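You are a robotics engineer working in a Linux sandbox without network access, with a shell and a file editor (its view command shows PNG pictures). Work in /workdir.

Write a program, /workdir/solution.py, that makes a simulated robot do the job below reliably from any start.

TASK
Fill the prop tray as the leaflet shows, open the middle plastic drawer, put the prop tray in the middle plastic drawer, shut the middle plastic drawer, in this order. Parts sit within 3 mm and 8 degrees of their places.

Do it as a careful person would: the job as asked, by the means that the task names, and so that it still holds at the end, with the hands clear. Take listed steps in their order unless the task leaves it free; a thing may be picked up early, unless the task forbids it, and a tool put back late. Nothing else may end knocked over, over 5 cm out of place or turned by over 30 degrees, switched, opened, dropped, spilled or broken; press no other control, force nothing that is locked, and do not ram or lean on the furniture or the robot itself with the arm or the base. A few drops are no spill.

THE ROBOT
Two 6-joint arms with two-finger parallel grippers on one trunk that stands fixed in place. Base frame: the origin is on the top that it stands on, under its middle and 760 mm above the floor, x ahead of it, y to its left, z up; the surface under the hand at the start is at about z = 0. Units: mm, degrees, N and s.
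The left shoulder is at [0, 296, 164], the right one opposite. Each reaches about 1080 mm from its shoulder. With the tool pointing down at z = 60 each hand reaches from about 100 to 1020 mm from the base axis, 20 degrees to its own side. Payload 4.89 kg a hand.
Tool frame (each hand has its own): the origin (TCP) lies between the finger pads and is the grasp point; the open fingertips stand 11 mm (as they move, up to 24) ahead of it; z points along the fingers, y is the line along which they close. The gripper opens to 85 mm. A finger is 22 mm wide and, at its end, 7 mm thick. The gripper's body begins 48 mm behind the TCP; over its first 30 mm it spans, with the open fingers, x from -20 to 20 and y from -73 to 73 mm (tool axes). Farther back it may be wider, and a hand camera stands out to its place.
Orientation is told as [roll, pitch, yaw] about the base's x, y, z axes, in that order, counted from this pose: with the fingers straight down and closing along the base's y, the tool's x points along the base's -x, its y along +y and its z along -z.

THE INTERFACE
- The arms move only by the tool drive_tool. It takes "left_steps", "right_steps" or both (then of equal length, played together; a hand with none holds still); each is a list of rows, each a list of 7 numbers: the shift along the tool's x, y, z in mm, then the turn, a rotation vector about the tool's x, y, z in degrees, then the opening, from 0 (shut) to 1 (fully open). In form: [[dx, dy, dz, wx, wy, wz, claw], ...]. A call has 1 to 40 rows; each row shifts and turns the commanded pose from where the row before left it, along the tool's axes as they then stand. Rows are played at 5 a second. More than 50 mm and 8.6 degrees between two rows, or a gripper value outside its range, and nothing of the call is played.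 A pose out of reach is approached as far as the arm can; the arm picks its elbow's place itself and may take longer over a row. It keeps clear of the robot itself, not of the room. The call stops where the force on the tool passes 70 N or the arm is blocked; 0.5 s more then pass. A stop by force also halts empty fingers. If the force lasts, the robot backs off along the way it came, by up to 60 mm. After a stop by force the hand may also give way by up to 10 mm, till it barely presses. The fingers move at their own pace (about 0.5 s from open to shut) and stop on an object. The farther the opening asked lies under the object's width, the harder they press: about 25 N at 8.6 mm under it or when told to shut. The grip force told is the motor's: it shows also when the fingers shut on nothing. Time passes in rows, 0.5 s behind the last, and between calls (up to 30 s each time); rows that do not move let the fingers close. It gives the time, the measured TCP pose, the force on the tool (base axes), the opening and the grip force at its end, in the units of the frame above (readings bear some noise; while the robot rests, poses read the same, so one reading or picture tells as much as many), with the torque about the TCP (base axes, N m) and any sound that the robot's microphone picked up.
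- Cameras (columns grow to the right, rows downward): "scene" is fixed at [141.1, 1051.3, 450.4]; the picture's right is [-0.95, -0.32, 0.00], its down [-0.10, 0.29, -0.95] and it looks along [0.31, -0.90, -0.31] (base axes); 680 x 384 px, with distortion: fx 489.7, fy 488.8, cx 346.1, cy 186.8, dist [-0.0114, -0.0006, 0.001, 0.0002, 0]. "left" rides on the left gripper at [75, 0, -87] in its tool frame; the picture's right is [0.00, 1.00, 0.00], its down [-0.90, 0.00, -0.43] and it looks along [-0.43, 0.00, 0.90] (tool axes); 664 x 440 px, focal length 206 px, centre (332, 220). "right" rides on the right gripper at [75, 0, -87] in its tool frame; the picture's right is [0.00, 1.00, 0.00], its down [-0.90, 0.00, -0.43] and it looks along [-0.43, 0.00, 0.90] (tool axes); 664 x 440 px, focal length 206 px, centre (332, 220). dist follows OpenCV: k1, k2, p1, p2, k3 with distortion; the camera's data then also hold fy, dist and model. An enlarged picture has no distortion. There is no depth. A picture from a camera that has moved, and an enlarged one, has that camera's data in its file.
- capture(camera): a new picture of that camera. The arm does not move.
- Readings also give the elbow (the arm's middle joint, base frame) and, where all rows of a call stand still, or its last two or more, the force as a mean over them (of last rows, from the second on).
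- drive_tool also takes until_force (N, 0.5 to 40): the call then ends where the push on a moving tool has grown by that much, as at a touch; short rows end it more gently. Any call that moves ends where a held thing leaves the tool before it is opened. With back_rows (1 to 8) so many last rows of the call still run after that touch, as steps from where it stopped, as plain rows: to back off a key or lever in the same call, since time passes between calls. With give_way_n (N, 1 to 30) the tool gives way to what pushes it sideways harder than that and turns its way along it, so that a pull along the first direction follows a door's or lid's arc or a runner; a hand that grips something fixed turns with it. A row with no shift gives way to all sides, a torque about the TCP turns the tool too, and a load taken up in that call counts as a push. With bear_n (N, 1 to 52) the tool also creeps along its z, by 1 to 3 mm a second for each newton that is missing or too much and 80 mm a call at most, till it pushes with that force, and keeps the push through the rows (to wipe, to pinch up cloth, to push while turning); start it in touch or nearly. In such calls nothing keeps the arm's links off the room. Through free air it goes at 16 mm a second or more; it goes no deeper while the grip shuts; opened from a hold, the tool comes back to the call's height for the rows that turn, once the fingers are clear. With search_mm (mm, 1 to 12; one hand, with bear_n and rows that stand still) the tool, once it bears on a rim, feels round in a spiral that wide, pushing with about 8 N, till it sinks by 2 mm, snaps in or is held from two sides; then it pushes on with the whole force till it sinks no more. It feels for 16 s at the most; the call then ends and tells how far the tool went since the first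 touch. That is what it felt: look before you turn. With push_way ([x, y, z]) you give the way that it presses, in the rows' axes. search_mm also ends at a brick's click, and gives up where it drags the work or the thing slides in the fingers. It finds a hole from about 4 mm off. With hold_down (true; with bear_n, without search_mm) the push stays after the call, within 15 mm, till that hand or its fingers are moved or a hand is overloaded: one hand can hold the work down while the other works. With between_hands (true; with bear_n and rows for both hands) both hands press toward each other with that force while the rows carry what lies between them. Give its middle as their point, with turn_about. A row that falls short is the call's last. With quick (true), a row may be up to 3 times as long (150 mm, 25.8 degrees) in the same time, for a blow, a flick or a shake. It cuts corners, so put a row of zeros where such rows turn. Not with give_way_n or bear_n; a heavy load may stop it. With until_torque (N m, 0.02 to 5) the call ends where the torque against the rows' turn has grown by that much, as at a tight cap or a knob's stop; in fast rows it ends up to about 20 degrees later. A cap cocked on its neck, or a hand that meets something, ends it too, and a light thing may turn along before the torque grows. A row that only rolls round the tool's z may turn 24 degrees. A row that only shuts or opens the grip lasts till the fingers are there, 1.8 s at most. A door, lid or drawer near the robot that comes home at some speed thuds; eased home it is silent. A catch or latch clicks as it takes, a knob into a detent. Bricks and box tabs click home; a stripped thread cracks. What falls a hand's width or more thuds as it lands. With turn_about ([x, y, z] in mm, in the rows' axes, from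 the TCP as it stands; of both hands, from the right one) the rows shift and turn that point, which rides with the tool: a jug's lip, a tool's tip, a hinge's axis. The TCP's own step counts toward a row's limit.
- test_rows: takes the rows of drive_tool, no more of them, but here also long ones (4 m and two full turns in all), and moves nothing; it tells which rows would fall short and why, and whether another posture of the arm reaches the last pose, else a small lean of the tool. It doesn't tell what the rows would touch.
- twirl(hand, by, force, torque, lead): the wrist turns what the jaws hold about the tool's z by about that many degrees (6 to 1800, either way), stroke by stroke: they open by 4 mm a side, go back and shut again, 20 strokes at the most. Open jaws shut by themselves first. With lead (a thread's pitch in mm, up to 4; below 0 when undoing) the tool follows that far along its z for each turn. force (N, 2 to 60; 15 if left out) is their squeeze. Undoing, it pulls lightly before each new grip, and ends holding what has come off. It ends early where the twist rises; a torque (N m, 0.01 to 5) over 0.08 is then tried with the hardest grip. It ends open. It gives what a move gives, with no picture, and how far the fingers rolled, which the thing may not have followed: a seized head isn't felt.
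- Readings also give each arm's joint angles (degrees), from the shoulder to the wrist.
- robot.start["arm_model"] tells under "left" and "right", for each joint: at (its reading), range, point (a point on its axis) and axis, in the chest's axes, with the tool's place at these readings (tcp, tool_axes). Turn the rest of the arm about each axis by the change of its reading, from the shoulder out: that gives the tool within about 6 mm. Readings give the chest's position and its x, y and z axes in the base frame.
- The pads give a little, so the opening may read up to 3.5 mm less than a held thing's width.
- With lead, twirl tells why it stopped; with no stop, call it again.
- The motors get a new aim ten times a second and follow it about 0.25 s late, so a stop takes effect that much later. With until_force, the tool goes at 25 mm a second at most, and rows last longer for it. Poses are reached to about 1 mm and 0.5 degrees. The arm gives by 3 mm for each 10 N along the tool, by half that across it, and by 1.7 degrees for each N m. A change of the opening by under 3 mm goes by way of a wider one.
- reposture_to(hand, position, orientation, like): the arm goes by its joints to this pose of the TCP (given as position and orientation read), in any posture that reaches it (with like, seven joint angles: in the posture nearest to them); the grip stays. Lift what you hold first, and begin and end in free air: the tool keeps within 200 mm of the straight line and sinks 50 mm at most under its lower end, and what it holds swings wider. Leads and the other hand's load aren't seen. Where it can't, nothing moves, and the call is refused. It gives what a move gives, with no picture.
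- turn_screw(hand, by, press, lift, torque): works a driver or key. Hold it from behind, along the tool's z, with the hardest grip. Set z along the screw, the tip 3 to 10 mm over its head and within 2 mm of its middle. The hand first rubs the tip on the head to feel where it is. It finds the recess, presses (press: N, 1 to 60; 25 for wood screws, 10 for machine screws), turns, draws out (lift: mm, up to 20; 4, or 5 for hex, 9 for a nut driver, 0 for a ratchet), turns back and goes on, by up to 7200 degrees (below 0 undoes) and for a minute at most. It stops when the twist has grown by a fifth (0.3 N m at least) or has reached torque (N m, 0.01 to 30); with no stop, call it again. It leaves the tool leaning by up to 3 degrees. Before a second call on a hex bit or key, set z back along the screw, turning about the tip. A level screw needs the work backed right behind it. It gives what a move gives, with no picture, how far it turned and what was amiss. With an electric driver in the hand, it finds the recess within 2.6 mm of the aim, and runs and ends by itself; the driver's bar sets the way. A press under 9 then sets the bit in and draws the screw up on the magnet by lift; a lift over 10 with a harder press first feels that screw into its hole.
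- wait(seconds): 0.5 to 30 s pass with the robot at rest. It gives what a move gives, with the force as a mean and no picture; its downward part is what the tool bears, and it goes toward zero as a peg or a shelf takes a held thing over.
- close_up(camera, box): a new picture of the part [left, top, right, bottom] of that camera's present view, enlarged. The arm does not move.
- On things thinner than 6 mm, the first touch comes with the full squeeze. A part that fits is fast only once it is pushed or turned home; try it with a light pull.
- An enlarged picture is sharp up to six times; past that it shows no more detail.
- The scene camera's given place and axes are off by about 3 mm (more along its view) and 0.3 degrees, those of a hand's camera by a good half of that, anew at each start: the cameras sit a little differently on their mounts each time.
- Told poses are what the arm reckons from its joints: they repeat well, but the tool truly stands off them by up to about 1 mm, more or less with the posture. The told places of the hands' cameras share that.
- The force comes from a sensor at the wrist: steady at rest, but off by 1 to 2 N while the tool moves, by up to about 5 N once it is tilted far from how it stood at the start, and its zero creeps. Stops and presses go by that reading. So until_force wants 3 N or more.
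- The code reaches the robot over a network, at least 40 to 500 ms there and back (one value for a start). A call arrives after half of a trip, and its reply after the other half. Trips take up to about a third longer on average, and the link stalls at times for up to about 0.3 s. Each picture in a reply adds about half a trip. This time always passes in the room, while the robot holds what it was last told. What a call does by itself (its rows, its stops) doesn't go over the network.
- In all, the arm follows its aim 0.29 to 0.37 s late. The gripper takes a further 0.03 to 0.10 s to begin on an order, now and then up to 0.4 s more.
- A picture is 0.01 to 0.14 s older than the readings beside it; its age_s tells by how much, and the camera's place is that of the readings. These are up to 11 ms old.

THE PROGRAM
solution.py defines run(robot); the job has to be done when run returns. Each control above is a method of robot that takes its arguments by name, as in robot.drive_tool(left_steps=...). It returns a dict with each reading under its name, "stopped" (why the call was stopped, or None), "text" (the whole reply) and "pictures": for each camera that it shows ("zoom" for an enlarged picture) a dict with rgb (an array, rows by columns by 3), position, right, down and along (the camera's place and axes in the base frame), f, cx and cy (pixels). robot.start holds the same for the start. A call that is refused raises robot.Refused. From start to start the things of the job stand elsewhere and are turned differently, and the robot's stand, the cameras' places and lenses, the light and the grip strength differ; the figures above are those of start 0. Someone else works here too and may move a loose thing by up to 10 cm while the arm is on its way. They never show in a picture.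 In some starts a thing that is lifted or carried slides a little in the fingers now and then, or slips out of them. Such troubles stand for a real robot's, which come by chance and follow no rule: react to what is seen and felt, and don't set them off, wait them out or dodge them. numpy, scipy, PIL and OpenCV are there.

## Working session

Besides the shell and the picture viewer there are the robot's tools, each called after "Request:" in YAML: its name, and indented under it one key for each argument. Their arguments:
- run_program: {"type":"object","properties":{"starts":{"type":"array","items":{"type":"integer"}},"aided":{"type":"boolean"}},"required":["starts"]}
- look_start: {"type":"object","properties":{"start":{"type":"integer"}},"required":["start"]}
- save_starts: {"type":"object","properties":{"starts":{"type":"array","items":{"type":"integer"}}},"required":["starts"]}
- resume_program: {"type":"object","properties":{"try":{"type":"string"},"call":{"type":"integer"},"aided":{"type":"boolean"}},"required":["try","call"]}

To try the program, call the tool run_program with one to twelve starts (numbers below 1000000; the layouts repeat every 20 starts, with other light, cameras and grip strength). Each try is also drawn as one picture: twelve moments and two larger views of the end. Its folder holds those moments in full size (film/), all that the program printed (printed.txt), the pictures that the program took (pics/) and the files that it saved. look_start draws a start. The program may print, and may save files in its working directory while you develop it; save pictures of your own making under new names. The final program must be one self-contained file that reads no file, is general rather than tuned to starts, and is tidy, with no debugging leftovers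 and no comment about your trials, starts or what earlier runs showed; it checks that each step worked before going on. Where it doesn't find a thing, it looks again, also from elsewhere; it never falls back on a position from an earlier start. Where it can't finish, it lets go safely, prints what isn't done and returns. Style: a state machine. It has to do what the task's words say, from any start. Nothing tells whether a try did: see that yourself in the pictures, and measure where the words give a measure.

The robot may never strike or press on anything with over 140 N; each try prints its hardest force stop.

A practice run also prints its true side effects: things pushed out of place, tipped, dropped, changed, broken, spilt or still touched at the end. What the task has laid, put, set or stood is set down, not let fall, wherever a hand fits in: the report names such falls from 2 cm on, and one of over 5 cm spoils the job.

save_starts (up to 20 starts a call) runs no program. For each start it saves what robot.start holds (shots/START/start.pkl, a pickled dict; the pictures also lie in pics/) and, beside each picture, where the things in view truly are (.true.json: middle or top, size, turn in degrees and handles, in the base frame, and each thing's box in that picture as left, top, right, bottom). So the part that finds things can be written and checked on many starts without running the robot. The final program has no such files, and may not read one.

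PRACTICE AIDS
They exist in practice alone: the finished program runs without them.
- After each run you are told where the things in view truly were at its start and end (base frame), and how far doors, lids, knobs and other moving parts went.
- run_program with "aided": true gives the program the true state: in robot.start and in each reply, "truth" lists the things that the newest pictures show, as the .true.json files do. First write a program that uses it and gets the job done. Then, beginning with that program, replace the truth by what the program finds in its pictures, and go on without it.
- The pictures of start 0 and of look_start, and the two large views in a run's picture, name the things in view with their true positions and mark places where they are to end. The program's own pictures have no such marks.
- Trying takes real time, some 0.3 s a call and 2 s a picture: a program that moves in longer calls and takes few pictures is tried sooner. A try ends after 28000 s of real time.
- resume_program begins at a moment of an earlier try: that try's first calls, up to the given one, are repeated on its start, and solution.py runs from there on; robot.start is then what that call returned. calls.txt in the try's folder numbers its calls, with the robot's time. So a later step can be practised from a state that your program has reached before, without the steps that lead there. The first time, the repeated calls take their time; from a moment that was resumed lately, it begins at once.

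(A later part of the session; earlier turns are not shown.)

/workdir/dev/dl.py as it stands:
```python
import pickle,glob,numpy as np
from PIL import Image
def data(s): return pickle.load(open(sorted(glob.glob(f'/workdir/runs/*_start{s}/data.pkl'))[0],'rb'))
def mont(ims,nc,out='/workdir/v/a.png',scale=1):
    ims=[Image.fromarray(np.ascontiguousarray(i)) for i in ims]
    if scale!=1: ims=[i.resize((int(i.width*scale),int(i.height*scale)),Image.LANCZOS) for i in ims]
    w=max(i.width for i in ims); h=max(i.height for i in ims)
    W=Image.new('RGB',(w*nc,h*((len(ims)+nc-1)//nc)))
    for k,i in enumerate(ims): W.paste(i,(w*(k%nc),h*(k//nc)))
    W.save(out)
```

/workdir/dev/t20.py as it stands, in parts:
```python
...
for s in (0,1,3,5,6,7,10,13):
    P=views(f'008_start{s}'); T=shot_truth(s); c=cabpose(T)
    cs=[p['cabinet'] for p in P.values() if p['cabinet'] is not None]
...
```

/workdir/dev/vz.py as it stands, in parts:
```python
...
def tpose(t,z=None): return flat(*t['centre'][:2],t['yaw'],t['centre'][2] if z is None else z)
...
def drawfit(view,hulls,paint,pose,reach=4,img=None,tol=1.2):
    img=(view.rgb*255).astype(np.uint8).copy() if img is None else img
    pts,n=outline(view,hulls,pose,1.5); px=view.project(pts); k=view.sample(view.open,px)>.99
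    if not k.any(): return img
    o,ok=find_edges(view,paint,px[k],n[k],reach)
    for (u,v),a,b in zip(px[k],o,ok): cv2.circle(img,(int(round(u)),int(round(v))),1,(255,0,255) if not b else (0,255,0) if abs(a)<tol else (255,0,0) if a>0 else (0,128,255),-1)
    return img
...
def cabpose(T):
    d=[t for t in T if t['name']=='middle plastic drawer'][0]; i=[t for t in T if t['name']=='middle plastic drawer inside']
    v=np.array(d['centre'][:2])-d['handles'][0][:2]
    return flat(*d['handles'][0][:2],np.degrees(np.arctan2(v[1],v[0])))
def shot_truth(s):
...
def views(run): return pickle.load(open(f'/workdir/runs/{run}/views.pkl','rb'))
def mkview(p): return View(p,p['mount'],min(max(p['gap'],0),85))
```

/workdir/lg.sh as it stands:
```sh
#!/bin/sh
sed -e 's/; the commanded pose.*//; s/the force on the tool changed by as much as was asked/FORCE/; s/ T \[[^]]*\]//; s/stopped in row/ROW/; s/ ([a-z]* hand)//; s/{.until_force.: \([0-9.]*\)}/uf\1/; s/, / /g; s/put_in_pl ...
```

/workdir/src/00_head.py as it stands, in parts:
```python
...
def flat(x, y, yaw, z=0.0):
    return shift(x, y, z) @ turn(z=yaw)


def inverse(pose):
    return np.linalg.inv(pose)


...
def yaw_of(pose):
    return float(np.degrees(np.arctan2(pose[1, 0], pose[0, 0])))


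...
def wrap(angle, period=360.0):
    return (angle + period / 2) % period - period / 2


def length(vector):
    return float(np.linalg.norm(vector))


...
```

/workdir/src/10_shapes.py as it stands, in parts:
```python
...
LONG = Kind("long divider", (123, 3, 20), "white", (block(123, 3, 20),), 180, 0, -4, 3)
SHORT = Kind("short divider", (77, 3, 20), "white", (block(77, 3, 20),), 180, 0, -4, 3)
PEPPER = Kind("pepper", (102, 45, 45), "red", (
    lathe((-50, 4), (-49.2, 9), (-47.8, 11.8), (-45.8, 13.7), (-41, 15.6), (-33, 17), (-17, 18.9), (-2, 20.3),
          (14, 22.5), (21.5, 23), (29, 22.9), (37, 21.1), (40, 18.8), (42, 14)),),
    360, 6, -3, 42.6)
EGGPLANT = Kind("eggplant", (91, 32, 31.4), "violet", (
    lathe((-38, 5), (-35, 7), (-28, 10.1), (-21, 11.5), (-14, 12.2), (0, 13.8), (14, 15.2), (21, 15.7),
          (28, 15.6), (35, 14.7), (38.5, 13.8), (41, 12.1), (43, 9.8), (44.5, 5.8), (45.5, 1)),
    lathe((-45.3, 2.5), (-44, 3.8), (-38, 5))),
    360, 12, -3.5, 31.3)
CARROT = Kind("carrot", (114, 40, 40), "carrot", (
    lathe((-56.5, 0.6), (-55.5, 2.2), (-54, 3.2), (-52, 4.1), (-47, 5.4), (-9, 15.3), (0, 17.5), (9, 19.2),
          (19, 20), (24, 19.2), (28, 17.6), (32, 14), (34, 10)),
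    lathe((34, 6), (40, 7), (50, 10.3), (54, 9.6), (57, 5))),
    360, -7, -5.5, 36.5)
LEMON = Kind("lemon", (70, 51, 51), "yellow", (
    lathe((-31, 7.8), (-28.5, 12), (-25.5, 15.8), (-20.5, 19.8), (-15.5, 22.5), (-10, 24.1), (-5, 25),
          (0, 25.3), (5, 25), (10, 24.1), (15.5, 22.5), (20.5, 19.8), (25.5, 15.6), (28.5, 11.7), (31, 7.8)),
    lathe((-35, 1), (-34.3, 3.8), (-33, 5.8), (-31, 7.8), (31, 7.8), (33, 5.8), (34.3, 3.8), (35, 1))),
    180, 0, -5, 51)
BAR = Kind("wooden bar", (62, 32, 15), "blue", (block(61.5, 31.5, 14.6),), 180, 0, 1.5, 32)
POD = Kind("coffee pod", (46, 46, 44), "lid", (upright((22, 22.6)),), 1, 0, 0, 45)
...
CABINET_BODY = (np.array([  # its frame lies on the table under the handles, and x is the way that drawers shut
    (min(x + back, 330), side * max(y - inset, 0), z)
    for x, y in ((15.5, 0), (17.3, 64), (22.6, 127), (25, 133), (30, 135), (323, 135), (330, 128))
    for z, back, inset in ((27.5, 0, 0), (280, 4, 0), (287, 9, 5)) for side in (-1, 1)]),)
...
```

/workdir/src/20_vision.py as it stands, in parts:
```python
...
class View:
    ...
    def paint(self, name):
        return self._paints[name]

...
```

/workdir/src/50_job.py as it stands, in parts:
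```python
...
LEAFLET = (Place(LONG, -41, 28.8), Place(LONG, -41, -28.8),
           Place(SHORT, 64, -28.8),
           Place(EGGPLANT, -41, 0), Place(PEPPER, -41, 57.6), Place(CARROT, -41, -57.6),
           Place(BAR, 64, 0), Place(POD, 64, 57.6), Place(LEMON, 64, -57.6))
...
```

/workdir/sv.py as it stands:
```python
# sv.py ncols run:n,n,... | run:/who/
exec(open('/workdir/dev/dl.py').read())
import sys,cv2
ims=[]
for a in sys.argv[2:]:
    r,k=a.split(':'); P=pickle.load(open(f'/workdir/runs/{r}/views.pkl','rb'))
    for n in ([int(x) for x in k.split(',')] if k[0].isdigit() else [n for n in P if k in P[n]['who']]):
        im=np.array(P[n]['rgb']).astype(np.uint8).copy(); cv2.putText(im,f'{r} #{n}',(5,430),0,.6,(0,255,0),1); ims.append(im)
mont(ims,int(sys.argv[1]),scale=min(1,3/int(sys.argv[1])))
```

View /workdir/v/a.png

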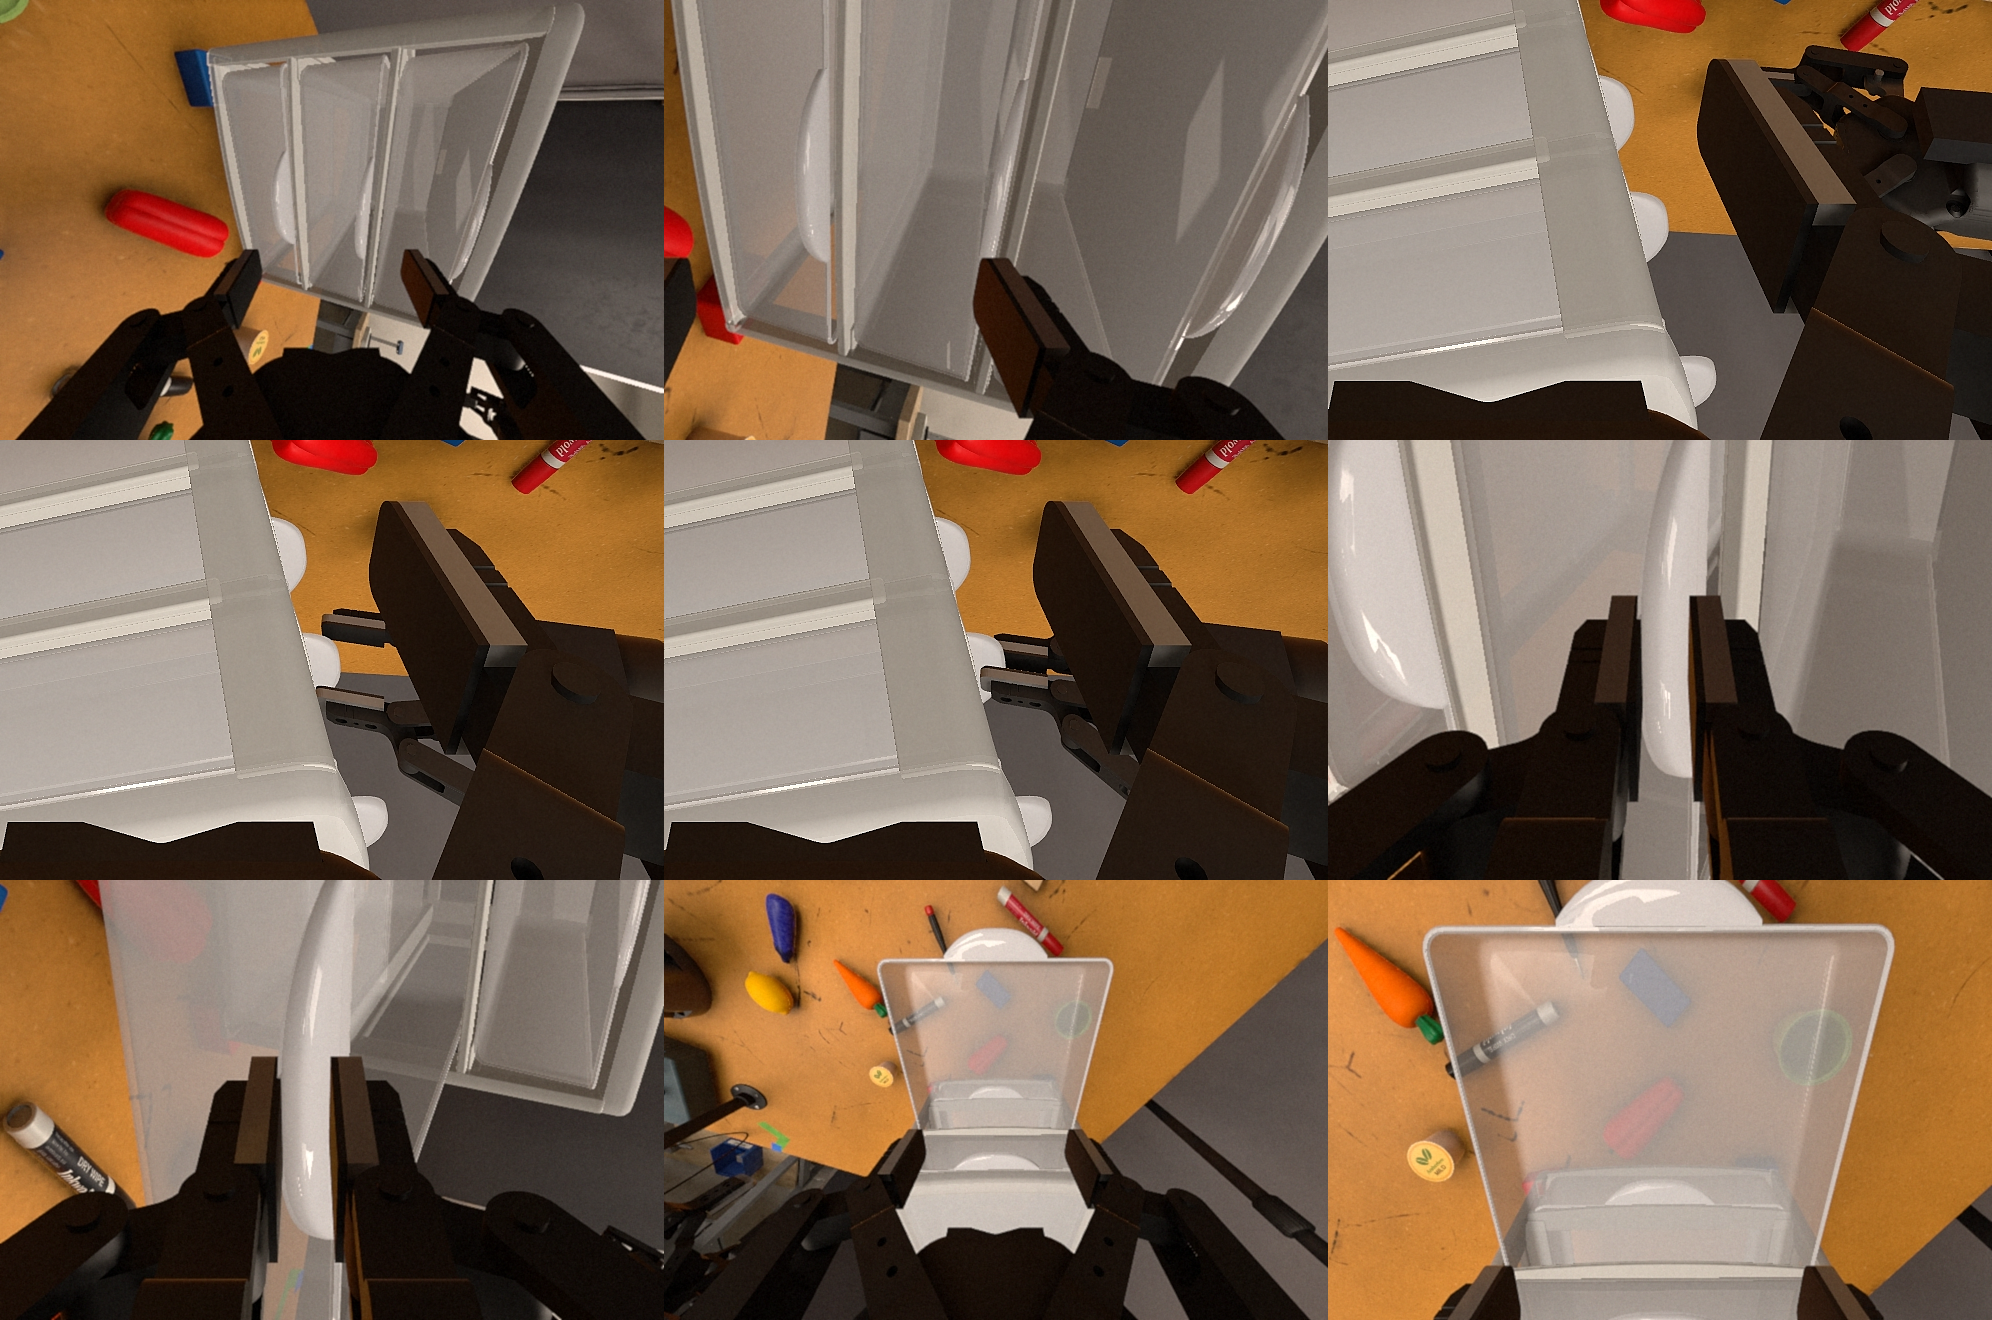

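```bash
cd /workdir
./lg.sh 008_start0 230 | grep -B8 -A3 "^PLACE" | head -16; ./lg.sh 008_start13 230 | grep -B5 -A2 "^PLACE" | head -10; ./lg.sh 007_start9 230 | grep -B4 -A2 "left the tool" | head -9
```

```text
#59 100.7 pick/bring/travel r n15  [573.5 63.6 100.5] [-0.2 -0.1 78.4] F [-0.3 -0.6 0.2] gap 84.8 0.0 
#60 pic pick/sight
#61 102.4 pick r n4  [572.0 65.5 90.7] [0.1 0.0 79.0] F [-0.3 -0.3 0.7] gap 22.9 0.0 
#62 105.1 pick/feel_to r n10 uf5.0 [571.3 64.2 42.6] [0.1 0.0 79.0] F [-0.5 -0.2 0.1] gap 22.9 0.0 
#63 106.4 pick/grip r n2  [571.3 64.2 42.5] [0.1 0.0 79.0] F [-0.4 -0.1 0.1] gap 2.7 20.4 
#64 107.5 pick r n2  [571.3 64.4 54.2] [0.0 0.0 79.0] F [-0.2 0.0 -0.1] gap 2.7 19.7 
#65 109.1 pick r n4  [571.3 64.3 110.7] [0.1 0.0 79.0] F [-0.2 -0.6 0.0] gap 2.7 19.7 
#66 112.2 put r n15  [303.5 81.7 105.7] [-0.2 0.3 148.8] F [0.2 -0.8 0.3] gap 0.0 20.1 ROW 13: the held thing left the tool
PLACE: ROW 13: the held thing left the tool
#67 pic recover ('short divider' [422.0 88.0 10.0] -64.0 0)
#68 114.1 recover/grip r n2  [304.7 81.7 106.0] [-0.2 0.3 148.5] F [-0.2 -0.2 -0.3] gap 85.3 0.1 
#69 pic recover
#62 111.2 pick/feel_to r n10 uf5.0 [548.7 75.0 42.4] [0.3 0.1 91.5] F [0.0 -0.2 0.9] gap 22.8 0.1 
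#63 112.7 pick/grip r n2  [548.7 75.0 42.6] [0.3 0.1 91.5] F [0.1 0.0 1.6] gap 2.9 34.8 
#64 114.0 pick r n2  [548.5 74.9 54.0] [0.3 0.1 91.5] F [0.2 0.3 0.2] gap 2.9 34.5 
#65 115.6 pick r n4  [548.4 75.1 110.0] [0.4 0.1 91.5] F [0.0 0.3 0.3] gap 2.9 34.7 
#66 118.2 put r n11  [328.1 -22.3 104.9] [-0.2 0.1 100.4] F [1.0 0.9 0.9] gap 0.0 32.0 ROW 10: the held thing left the tool
PLACE: ROW 10: the held thing left the tool
#67 pic recover ('short divider' [473.0 57.0 14.0] -71.0 90) ('small screwdriver' [486.0 -153.0 7.0] -43.0 0)
#68 120.4 recover/grip r n2  [330.8 -20.8 104.6] [-0.3 0.1 100.3] F [0.6 -0.2 0.5] gap 85.2 0.1 
#36 63.5 pick r n4  [459.9 30.6 90.3] [0.1 -0.3 88.2] F [-0.3 -0.5 0.6] gap 22.7 0.0 
#37 66.2 pick/feel_to r n10 uf5.0 [458.3 30.3 42.9] [-0.1 0.2 88.2] F [-0.5 0.0 0.3] gap 22.7 0.1 
#38 67.5 pick/grip/rest r n2  [458.4 30.2 42.8] [-0.1 0.2 88.2] F [-0.6 -0.2 0.1] gap 2.9 20.1 
#39 68.7 pick r n2  [458.2 30.3 54.2] [0.0 0.2 88.2] F [-0.8 0.6 0.3] gap 2.9 20.1 
#40 70.7 pick r n4  [458.2 31.0 110.1] [-0.1 0.2 88.2] F [-0.4 0.3 -0.1] gap 0.0 20.0 ROW 4: the held thing left the tool
PICK: ROW 4: the held thing left the tool
#41 pic recover/look ('long divider' [458.0 33.0 22.0] -92.0 0)
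#42 72.5 recover/grip/rest r n2  [458.2 31.0 109.9] [-0.1 0.2 88.2] F [0.0 -0.1 -0.4] gap 85.1 0.0 
```

```bash
cd /workdir && ./lg.sh 008_start6 230 | grep -B6 -A3 "^PICK" | head -30; echo; ./lg.sh 008_start5 230 | grep -B7 -A3 "^PLACE" | head -16
```

```text
   sits pepper [1.21 1.38 2.1  0.91]
#134 245.8 pick/bring/travel r n23  [249.6 -283.4 100.4] [-0.2 0.0 97.9] F [0.0 0.2 -0.2] gap 84.9 0.1 
#135 pic pick/sight ('marker cap' [454.0 -313.0 10.0] -124.0 0)
#136 247.7 pick r n4  [249.5 -289.4 90.0] [-0.2 0.0 98.4] F [0.0 0.4 0.2] gap 56.8 0.1 
#137 250.5 pick/feel_to r n11 uf5.0 [249.1 -289.8 46.8] [0.3 0.2 97.9] F [-0.3 -0.6 -0.8] gap 56.8 0.2 
#138 252.5 pick/grip r n2  [249.1 -289.7 46.9] [0.3 0.2 97.9] F [0.4 0.3 -0.3] gap 31.3 33.3 
PICK: the fingers did not close on the carrot
#139 pic recover ('toy carrot' [248.0 -282.0 20.0] 98.0 1)
#140 254.1 recover/grip r n2  [249.1 -289.7 46.8] [0.3 0.2 97.9] F [0.0 -0.1 -0.6] gap 39.6 0.1 
#141 255.7 recover r n4  [249.2 -289.2 100.1] [0.2 0.2 97.9] F [-0.6 -0.3 -0.9] gap 39.6 0.1 
--
   sits pepper [1.73 1.46 2.   0.91]
#175 322.4 pick/bring/park/travel r n21  [402.1 -379.5 399.6] [-0.1 0.3 0.3] F [0.1 0.2 -0.2] gap 85.1 0.0 
#176 328.2 pick/bring/travel l n25  [641.1 -145.9 97.6] [0.1 -0.4 103.5] F [0.7 0.6 0.9] gap 85.1 0.0 
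#177 pic pick/sight
#178 329.9 pick l n3  [643.6 -147.3 90.4] [-0.1 0.1 104.0] F [0.7 -0.4 0.6] gap 52.4 0.1 
#179 333.3 pick/feel_to l n12 uf5.0 [643.3 -147.3 35.4] [-0.2 0.1 104.0] F [-0.4 0.0 1.3] gap 52.4 0.0 ROW 12: FORCE
PICK: ROW 12: FORCE
#180 pic recover ('small play cup' [727.0 -137.0 30.0] -90.0 0)
#181 334.9 recover/grip l n2  [643.4 -147.3 35.4] [-0.1 0.1 104.0] F [-0.2 -0.5 0.7] gap 60.5 0.0 
#182 336.6 recover l n5  [643.5 -147.6 99.6] [-0.1 0.1 104.0] F [-0.3 0.5 0.3] gap 60.5 0.1 

#22 42.9 put r n9  [328.5 3.2 104.0] [0.4 0.0 48.3] F [-0.1 0.2 0.2] gap 2.8 39.8 
#23 pic put ('long divider' [459.0 51.0 22.0] -86.0 0) ('long divider' [329.0 3.0 84.0] -132.0 0) ('short divider' [549.0 57.0 22.0] -86.0 0)
   held long divider [ 1.01 -0.16  0.   -0.    0.    0.09  1.    0.36]
#24 45.1 put/slot_in/come_down/feel_to r n5 uf5.0 [327.0 3.0 83.0] [0.3 -2.6 48.3] F [-0.2 0.2 0.0] gap 2.8 39.4 
#25 46.6 put/slot_in/come_down/feel_to r n3 uf5.0 [326.5 3.5 70.9] [0.5 -3.3 47.8] F [-0.8 0.1 0.3] gap 2.8 39.5 
#26 47.9 put/slot_in/come_down/feel_to r n2 uf5.0 [326.4 3.8 61.9] [0.0 -3.0 48.3] F [-0.4 0.0 0.0] gap 2.8 40.1 
#27 49.9 put/slot_in/feel_to r n5 uf4 [327.2 2.8 54.0] [0.3 -2.5 48.3] F [-0.1 0.0 0.7] gap 2.8 39.5 ROW 5: FORCE
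PLACE: ROW 5: FORCE
#28 pic recover ('long divider' [328.0 4.0 34.0] -132.0 3)
#29 51.8 recover/grip r n2  [327.2 2.8 54.0] [0.3 -2.5 48.3] F [-0.2 0.2 0.5] gap 10.8 0.1 
#30 53.5 recover r n4  [325.0 1.1 99.6] [0.3 -2.5 48.3] F [-0.2 0.2 -0.4] gap 10.8 0.0 
```

```bash
cd /workdir && cat > dev/t21.py <<'E'
exec(open('/workdir/dev/vz.py').read())
import collections
S=collections.defaultdict(collections.Counter)
for s in range(20):
    for t in shot_truth(s): S[t['name']][tuple(t.get('size',()))]+=1
for k,v in S.items(): print(k,dict(v))
print([t for t in shot_truth(6) if 'carrot' in t['name'] or 'bar' in t['name']])
E
python3 dev/t21.py | cut -c1-400; python3 sv.py 3 008_start6:135,139,177,180 008_start5:23,28
```

```text
prop tray {(212.0, 176.0, 56.0): 20}
long divider {(123.0, 3.0, 20.0): 40}
short divider {(77.0, 3.0, 20.0): 20}
toy carrot {(114.0, 40.0, 40.0): 40}
toy eggplant {(91.0, 32.0, 31.0): 40}
toy pepper {(102.0, 45.0, 45.0): 20}
toy lemon {(70.0, 51.0, 51.0): 40}
flat wooden bar {(62.0, 32.0, 15.0): 20}
coffee pod {(46.0, 46.0, 44.0): 39}
middle plastic drawer {(): 20}
middle plastic drawer inside {(216.0, 184.0): 18}
top plastic drawer {(): 2}
small plastic cabinet {(270.0, 322.0, 257.0): 1}
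[{'name': 'toy carrot', 'centre': [248.0, -282.0, 20.0], 'size': [114.0, 40.0, 40.0], 'yaw': 98.0, 'tilt': 0, 'foot_top_z': [0.0, 40.0]}, {'name': 'flat wooden bar', 'centre': [643.0, -147.0, 8.0], 'size': [62.0, 32.0, 15.0], 'yaw': -76.0, 'tilt': 0, 'foot_top_z': [0.0, 15.0]}, {'name': 'toy carrot', 'centre': [241.0, 316.0, 20.0], 'size': [114.0, 40.0, 40.0], 'yaw': -75.0, 'tilt': 0, 'foot_top_z'
```

View /workdir/v/a.png

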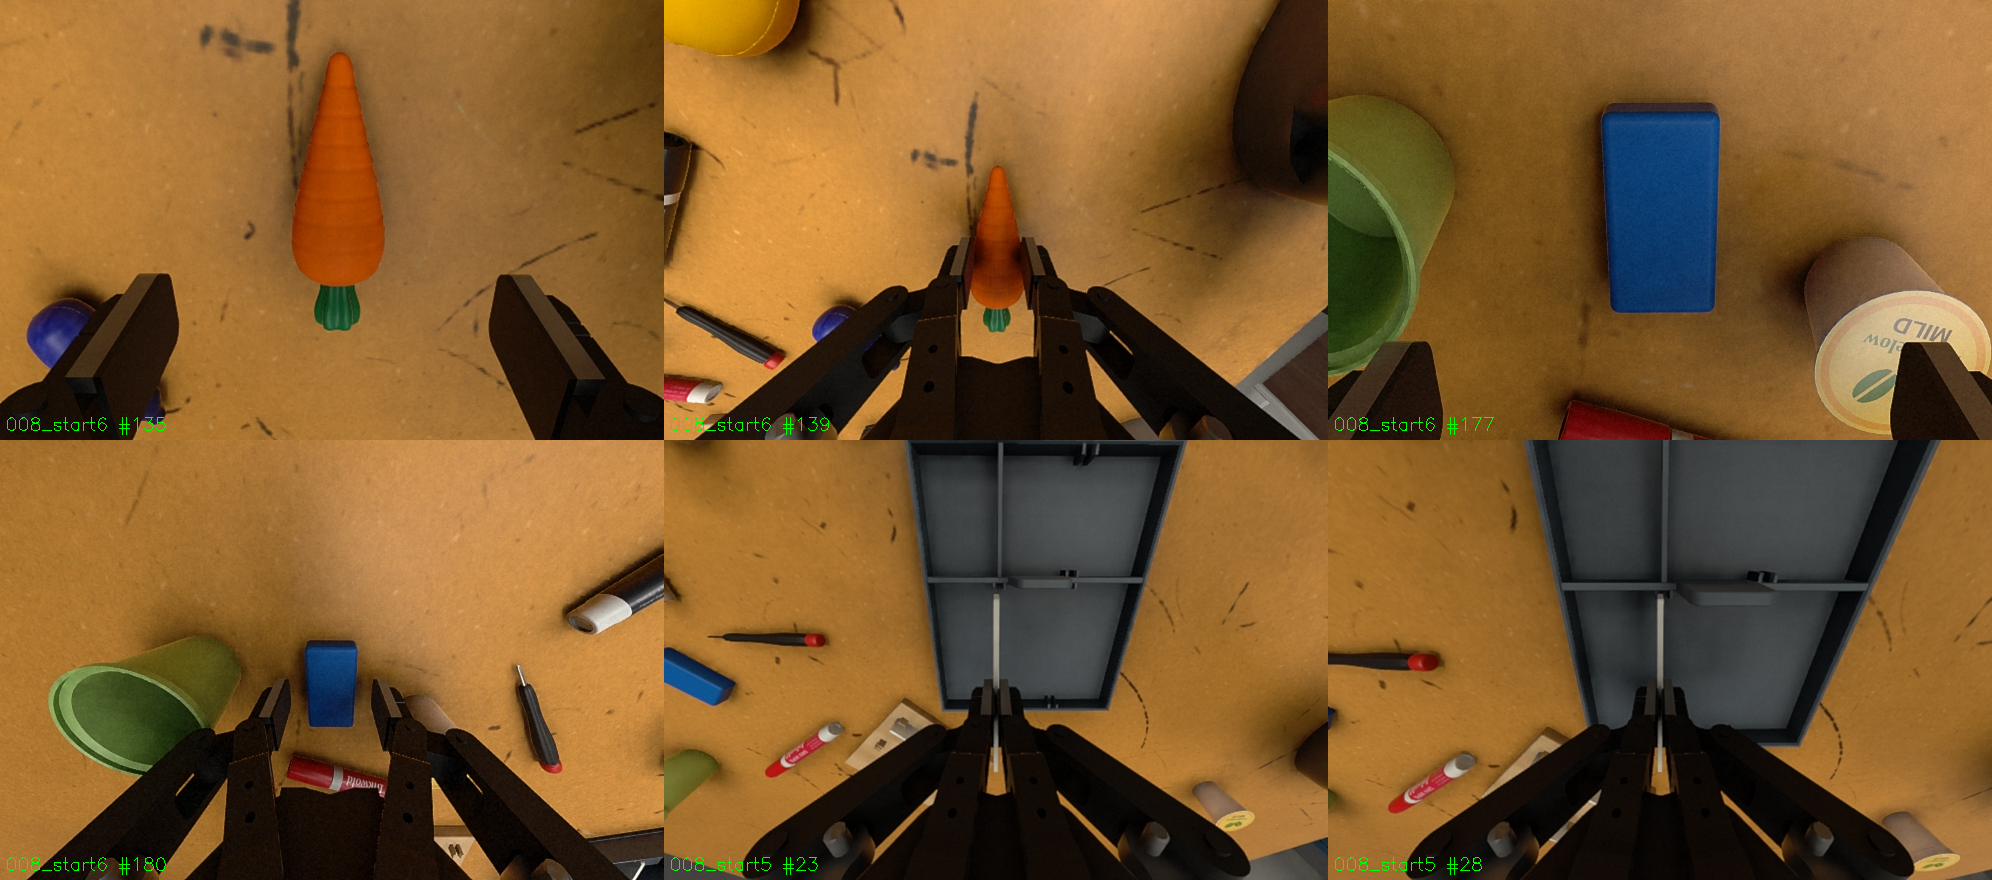

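```bash
cd /workdir && cat > dev/t22.py <<'E'
exec(open('/workdir/dev/vz.py').read())
ims=[]
for s in (6,5,3):
    P=views(f'008_start{s}'); T=shot_truth(s); c=cabpose(T)
    cs=[p['cabinet'] for p in P.values() if p['cabinet'] is not None][0]
    V=[mkview(p) for n,p in P.items() if p['who']=='survey' and p['f']<210][:4]
    for v in V[2:]:
        ims.append(drawfit(v,CABINET_BODY,'white',cs))
    ims.append(np.repeat(V[3].paint('white')[...,None]*np.uint8(255),3,2))
mont(ims,3)
E
python3 dev/t22.py
```

```text
(no output)
```

View /workdir/v/a.png

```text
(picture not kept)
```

```bash
cd /workdir && cat > intray.py <<'E'
# intray.py RUN... : true poses of parts in the tray frame whenever they change
exec(open('/workdir/dev/vz.py').read())
import sys
NAMES={'toy pepper':PEPPER,'toy eggplant':EGGPLANT,'toy carrot':CARROT,'toy lemon':LEMON,'flat wooden bar':BAR,'coffee pod':POD,'long divider':LONG,'short divider':SHORT}
def in_tray(T):
    tr=[t for t in T if t['name']=='prop tray']
    if not tr: return None,{}
    tray=flat(*tr[0]['centre'][:2],tr[0]['yaw'],tr[0]['centre'][2]-28); out={}
    for i,pl in enumerate(LEAFLET):
        for t in T:
            if NAMES.get(t['name']) is pl.kind:
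                m=inverse(tray@pl.pose)@tpose(t)
                if length(m[:3,3])<25: out[i]=(*np.round(m[:3,3],1),round(wrap(yaw_of(m),pl.kind.period)),t['tilt'])
    return tray,out
if __name__=='__main__':
  for r in sys.argv[1:]:
    last={}; print(r)
    for n,p in views(r).items():
        tray,o=in_tray(p['truth'] or [])
        ch=[f"{LEAFLET[i].kind.name.split()[-1][:4]}({v[0]},{v[1]},{v[2]:.0f};{v[3]},t{v[4]})" for i,v in o.items() if last.get(i)!=v]
        last.update(o)
        if ch: print(' ',n,p['who'][:8],*ch)
E
python3 intray.py 008_start10 008_start1 008_start3 008_start6
```

```text
008_start10
  36 inspect divi(0.5,-0.4,0;0,t0)
  58 inspect divi(0.3,0.3,0;0,t0)
  80 inspect divi(0.9,-0.9,0;0,t0) divi(0.8,-0.4,0;0,t0) divi(1.5,0.8,0;1,t0)
  98 inspect divi(0.6,0.6,0;0,t0) divi(0.4,1.6,0;0,t0) eggp(-1.8,-0.2,0;1,t0)
  116 inspect pepp(-0.9,0.5,-0;0,t0)
  134 inspect divi(0.8,-0.4,0;0,t0) divi(0.6,0.6,0;0,t0) eggp(-1.6,-1.1,0;2,t0) pepp(-0.7,-0.5,-0;0,t0) carr(1.3,-0.0,0;1,t0)
  152 inspect eggp(-1.6,-1.1,0;1,t0) carr(1.5,-1.0,0;1,t0) bar(1.3,-0.5,0;0,t0)
  170 inspect pod(-1.9,0.3,0;0,t0)
  188 inspect lemo(0.2,-0.2,-0;0,t0)
  208 stow divi(-0.6,-1.0,0;0,t0) divi(-0.2,-0.6,0;0,t0) divi(-0.2,1.0,0;0,t0) eggp(-1.8,-1.0,-1;2,t0) pepp(-6.0,-4.9,-0;4,t0) carr(3.3,-2.8,0;6,t0) bar(1.2,-0.4,-0;0,t0) pod(-5.5,2.5,0;0,t0) lemo(0.9,0.6,-0;1,t0)
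  216 stow eggp(-1.8,-1.0,0;2,t0) pepp(-6.0,-4.9,0;4,t0) bar(1.2,-0.4,0;0,t0) pod(-4.7,1.9,1;0,t0) lemo(0.9,0.6,0;1,t0)
008_start1
  36 inspect divi(-1.4,0.4,0;0,t0)
  58 inspect divi(-1.5,-0.6,0;0,t0) divi(-1.4,0.4,0;0,t0)
  80 inspect divi(-0.5,-0.8,0;0,t0) divi(-0.4,0.3,0;0,t0) divi(-0.4,-0.3,0;0,t0)
  99 inspect divi(-1.2,1.4,0;0,t0) divi(-0.3,0.7,0;0,t0) eggp(-0.6,-1.2,0;2,t8)
  133 inspect pepp(0.7,0.6,-0;0,t0)
  151 inspect divi(-1.4,0.4,0;0,t0) divi(-0.4,-0.3,0;0,t0) eggp(-0.7,-2.2,0;2,t8) pepp(0.6,-0.4,-0;-1,t0) carr(4.8,1.1,0;0,t0)
  169 inspect divi(-0.4,0.3,0;0,t0) divi(-0.3,0.7,0;0,t0) pepp(0.6,-0.4,-0;0,t0) bar(-4.6,-1.3,0;1,t0)
  181 recover pod(-0.3,0.1,0;0,t0)
  214 inspect lemo(-1.8,-2.6,-0;0,t0)
  234 stow divi(-0.4,-0.8,0;0,t0) divi(-0.8,-0.4,0;0,t3) divi(-0.4,0.8,1;0,t1) eggp(-0.2,-2.8,-1;2,t7) pepp(0.1,0.4,-0;0,t0) carr(4.4,7.5,0;0,t22) bar(-4.6,-0.1,0;1,t0) pod(-0.3,1.0,0;0,t0) lemo(-1.0,3.2,0;0,t14)
  242 stow divi(-0.0,0.2,0;0,t2) divi(0.2,0.0,0;0,t1) eggp(-0.0,-1.4,0;2,t8) pepp(0.9,1.0,0;-1,t0) carr(4.7,8.9,0;0,t22) pod(0.3,0.2,1;0,t0) lemo(-1.0,3.2,0;0,t13)
008_start3
  36 inspect divi(-0.4,0.2,0;0,t0)
  58 inspect divi(-0.5,-0.8,0;0,t0) divi(-0.4,0.3,0;-1,t0)
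  80 inspect divi(-0.4,0.2,0;0,t0) divi(0.6,0.1,0;0,t0) divi(-0.3,0.7,0;-1,t0)
  98 inspect divi(0.8,1.1,0;0,t0) eggp(-0.3,0.8,0;0,t0)
  116 inspect pepp(-0.1,1.7,-0;0,t0)
  135 inspect divi(-0.5,-0.8,0;0,t0) divi(0.5,-0.8,0;0,t0) divi(-0.4,-0.3,0;0,t0) eggp(-0.6,-1.2,0;1,t0) pepp(-0.3,0.7,-0;0,t0) carr(3.9,2.2,0;-1,t7)
  153 inspect divi(0.6,0.1,0;0,t0) divi(-0.2,1.7,0;0,t0) eggp(-0.4,-0.2,0;1,t0) carr(3.9,2.2,0;0,t7) bar(-6.4,-0.0,0;0,t0)
  171 inspect pod(-1.5,-0.7,0;0,t0)
  189 inspect lemo(-2.4,0.5,-0;1,t0)
008_start6
  36 inspect divi(-0.7,0.7,0;0,t0)
  58 inspect divi(-1.2,-0.2,0;0,t0) divi(-0.5,-0.3,0;0,t0)
  80 inspect divi(0.2,0.1,0;0,t0) divi(0.0,0.6,0;0,t0) divi(-0.1,0.4,0;1,t0)
  99 inspect divi(-0.4,-0.7,0;0,t0) divi(-0.1,0.4,0;0,t0) eggp(0.5,0.1,0;0,t0)
  133 inspect pepp(0.9,1.8,-0;1,t0)
  174 inspect carr(1.2,-0.0,0;0,t0)
  215 inspect divi(-0.5,-0.3,0;0,t0) divi(-1.0,1.0,0;0,t0) eggp(0.2,1.5,0;0,t8) pepp(0.9,1.8,-0;0,t0) carr(0.6,2.7,0;0,t7) bar(-4.1,0.4,0;0,t0)
  234 inspect pod(-1.4,-1.6,0;0,t0)
  252 inspect lemo(-0.6,0.9,-0;1,t0)
```

```bash
cd /workdir && cat > inhand.py <<'E'
# inhand.py RUN... : true pose of the held thing against what the grasp assumed, and what vision said
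exec(open('/workdir/intray.py').read().split("if __name__")[0])
for r in sys.argv[1:]:
    L=open(f'/workdir/runs/{r}/log.txt').read().split('\n')
    for n,p in views(r).items():
        if not p['who'].startswith('put') or p['tool'] is None: continue
        k=LEAFLET[p['place']].kind; v=mkview(p); th=v.tool@inverse(p['tool'])
        i=[j for j,l in enumerate(L) if l.startswith(f'#{n} pic')][0]
        for t in p['truth']:
            if NAMES.get(t['name']) is k and length(np.array(t['centre'])-th[:3,3])<30:
                m=inverse(th)@tpose(t); print(r,n,k.name[:8],np.round(m[:3,3],1),round(wrap(yaw_of(m),k.period),1),'t',t['tilt'],'|',L[i+1].split('[')[-1][:70])
E
python3 inhand.py 008_start{1,3,6,10} | grep -v "divi\|long\|short"; python3 sv.py 3 008_start3:put_in 008_start6:put_in >/dev/null; python3 - <<'E'
exec(open('/workdir/dev/vz.py').read())
ims=[]
for r in ('008_start3','008_start1'):
    for n,p in views(r).items():
        if p['who'].startswith('put') and p['place']>2: ims.append(np.array(p['rgb'])[120:400,192:472].astype(np.uint8))
mont(ims,6,scale=1.15)
E
```

```text
008_start1 90 eggplant [ 0.  -0.2 -0.1] 0.9 t 2 | -0.68  1.05  0.08 -0.01 -0.19  1.    0.78  0.65]
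008_start1 124 pepper [-0.7 -0.2 -0.2] 0.1 t 1 | -1.18 -0.18 -0.47 -0.02 -0.73  0.63  0.88  0.68]
008_start1 142 carrot [3.7 0.3 0.9] 0.4 t 1 |  0.34  0.37  1.41  0.   -0.84 -0.35  0.89  0.5 ]
008_start1 160 wooden b [ 2.4  0.2 -0.4] -0.4 t 0 |  0.25  0.3  -0.41 -0.   -0.17 -0.5   0.87  0.34]
008_start1 178 coffee p [-0.8 -1.1  0.5] 0.2 t 0 |  3.09 -0.56  0.02  0.    0.12  0.    0.29  0.58]
008_start1 205 lemon [-0.1  0.8 -0.4] 0.4 t 3 |  0.26  1.29 -0.5  -0.    0.1  -0.45  1.    0.66]
008_start3 89 eggplant [-0.6 -0.9 -0.1] 1.2 t 1 | -1.33 -0.29 -1.48 -0.02 -0.68  0.69  0.85  0.63]
008_start3 107 pepper [-1.2 -0.6 -0.3] 0.6 t 0 | -0.22 -0.3  -3.02 -0.   -2.    0.07  0.9   0.71]
008_start3 126 carrot [ 2.   0.1 -0.1] 0.3 t 1 | -0.91 -0.45  1.02  0.   -0.76  0.1   0.86  0.59]
008_start3 144 wooden b [-0.3  0.8 -0.7] 0.2 t 0 |  0.57  0.22 -0.64 -0.01  0.17  1.03  0.88  0.36]
008_start3 162 coffee p [-0.1  0.3 -0.3] -0.4 t 0 |  0.24 -0.15 -0.19  0.    0.24 -0.    1.    0.56]
008_start3 180 lemon [ 1.6  0.1 -1.3] 0.5 t 1 | -0.    0.51 -1.17  0.   -0.33 -0.2   0.9   0.67]
008_start6 90 eggplant [ 0.5 -0.5 -0.7] -0.1 t 0 |  0.63 -0.32 -0.01  0.   -0.08 -0.04  0.75  0.65]
008_start6 124 pepper [-0.3  0.2 -0.5] 1.0 t 0 | -0.65  0.28 -0.36 -0.02 -0.79  1.04  0.94  0.68]
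008_start6 165 carrot [-0.8  0.3  0. ] -0.1 t 1 | -1.47  0.6  -0.45  0.05 -0.18 -1.09  0.66  0.79]
008_start6 206 wooden b [ 1.2  0.7 -0. ] 0.1 t 0 | -0.3   0.1  -0.53  0.   -0.19 -0.34  0.82  0.38]
008_start6 225 coffee p [-0.6 -0.2  0.3] -0.1 t 0 |  3.49 -0.04 -0.02 -0.    0.04 -0.    0.46  0.59]
008_start6 243 lemon [0.6 0.3 0.5] 0.3 t 2 |  1.17 -0.33 -1.    0.    0.09 -0.2   1.    0.69]
008_start10 89 eggplant [-0.3 -0.1  0. ] 0.9 t 2 |  0.2   0.21  0.05 -0.   -0.31  0.6   0.98  0.65]
008_start10 107 pepper [-0.3 -0.1 -0.4] 0.1 t 0 | -1.32  0.5  -0.32 -0.01 -0.89  0.02  0.87  0.67]
008_start10 125 carrot [ 0.1 -0.5  0.6] 1.0 t 1 | -1.67  0.02  1.29 -0.   -0.78  0.28  0.86  0.58]
008_start10 143 wooden b [ 1.3 -0.5  0.4] 0.1 t 0 |  0.53  0.05 -0.75 -0.   -0.08 -0.06  1.    0.34]
008_start10 161 coffee p [-0.2 -0.4  0.1] -0.1 t 0 |  1.47  0.26 -1.04 -0.    1.27  0.    0.87  0.58]
008_start10 179 lemon [ 0.6 -0.8 -0.2] 0.1 t 1 |  1.26 -0.01 -0.64  0.    0.2  -0.05  0.95  0.68]
```

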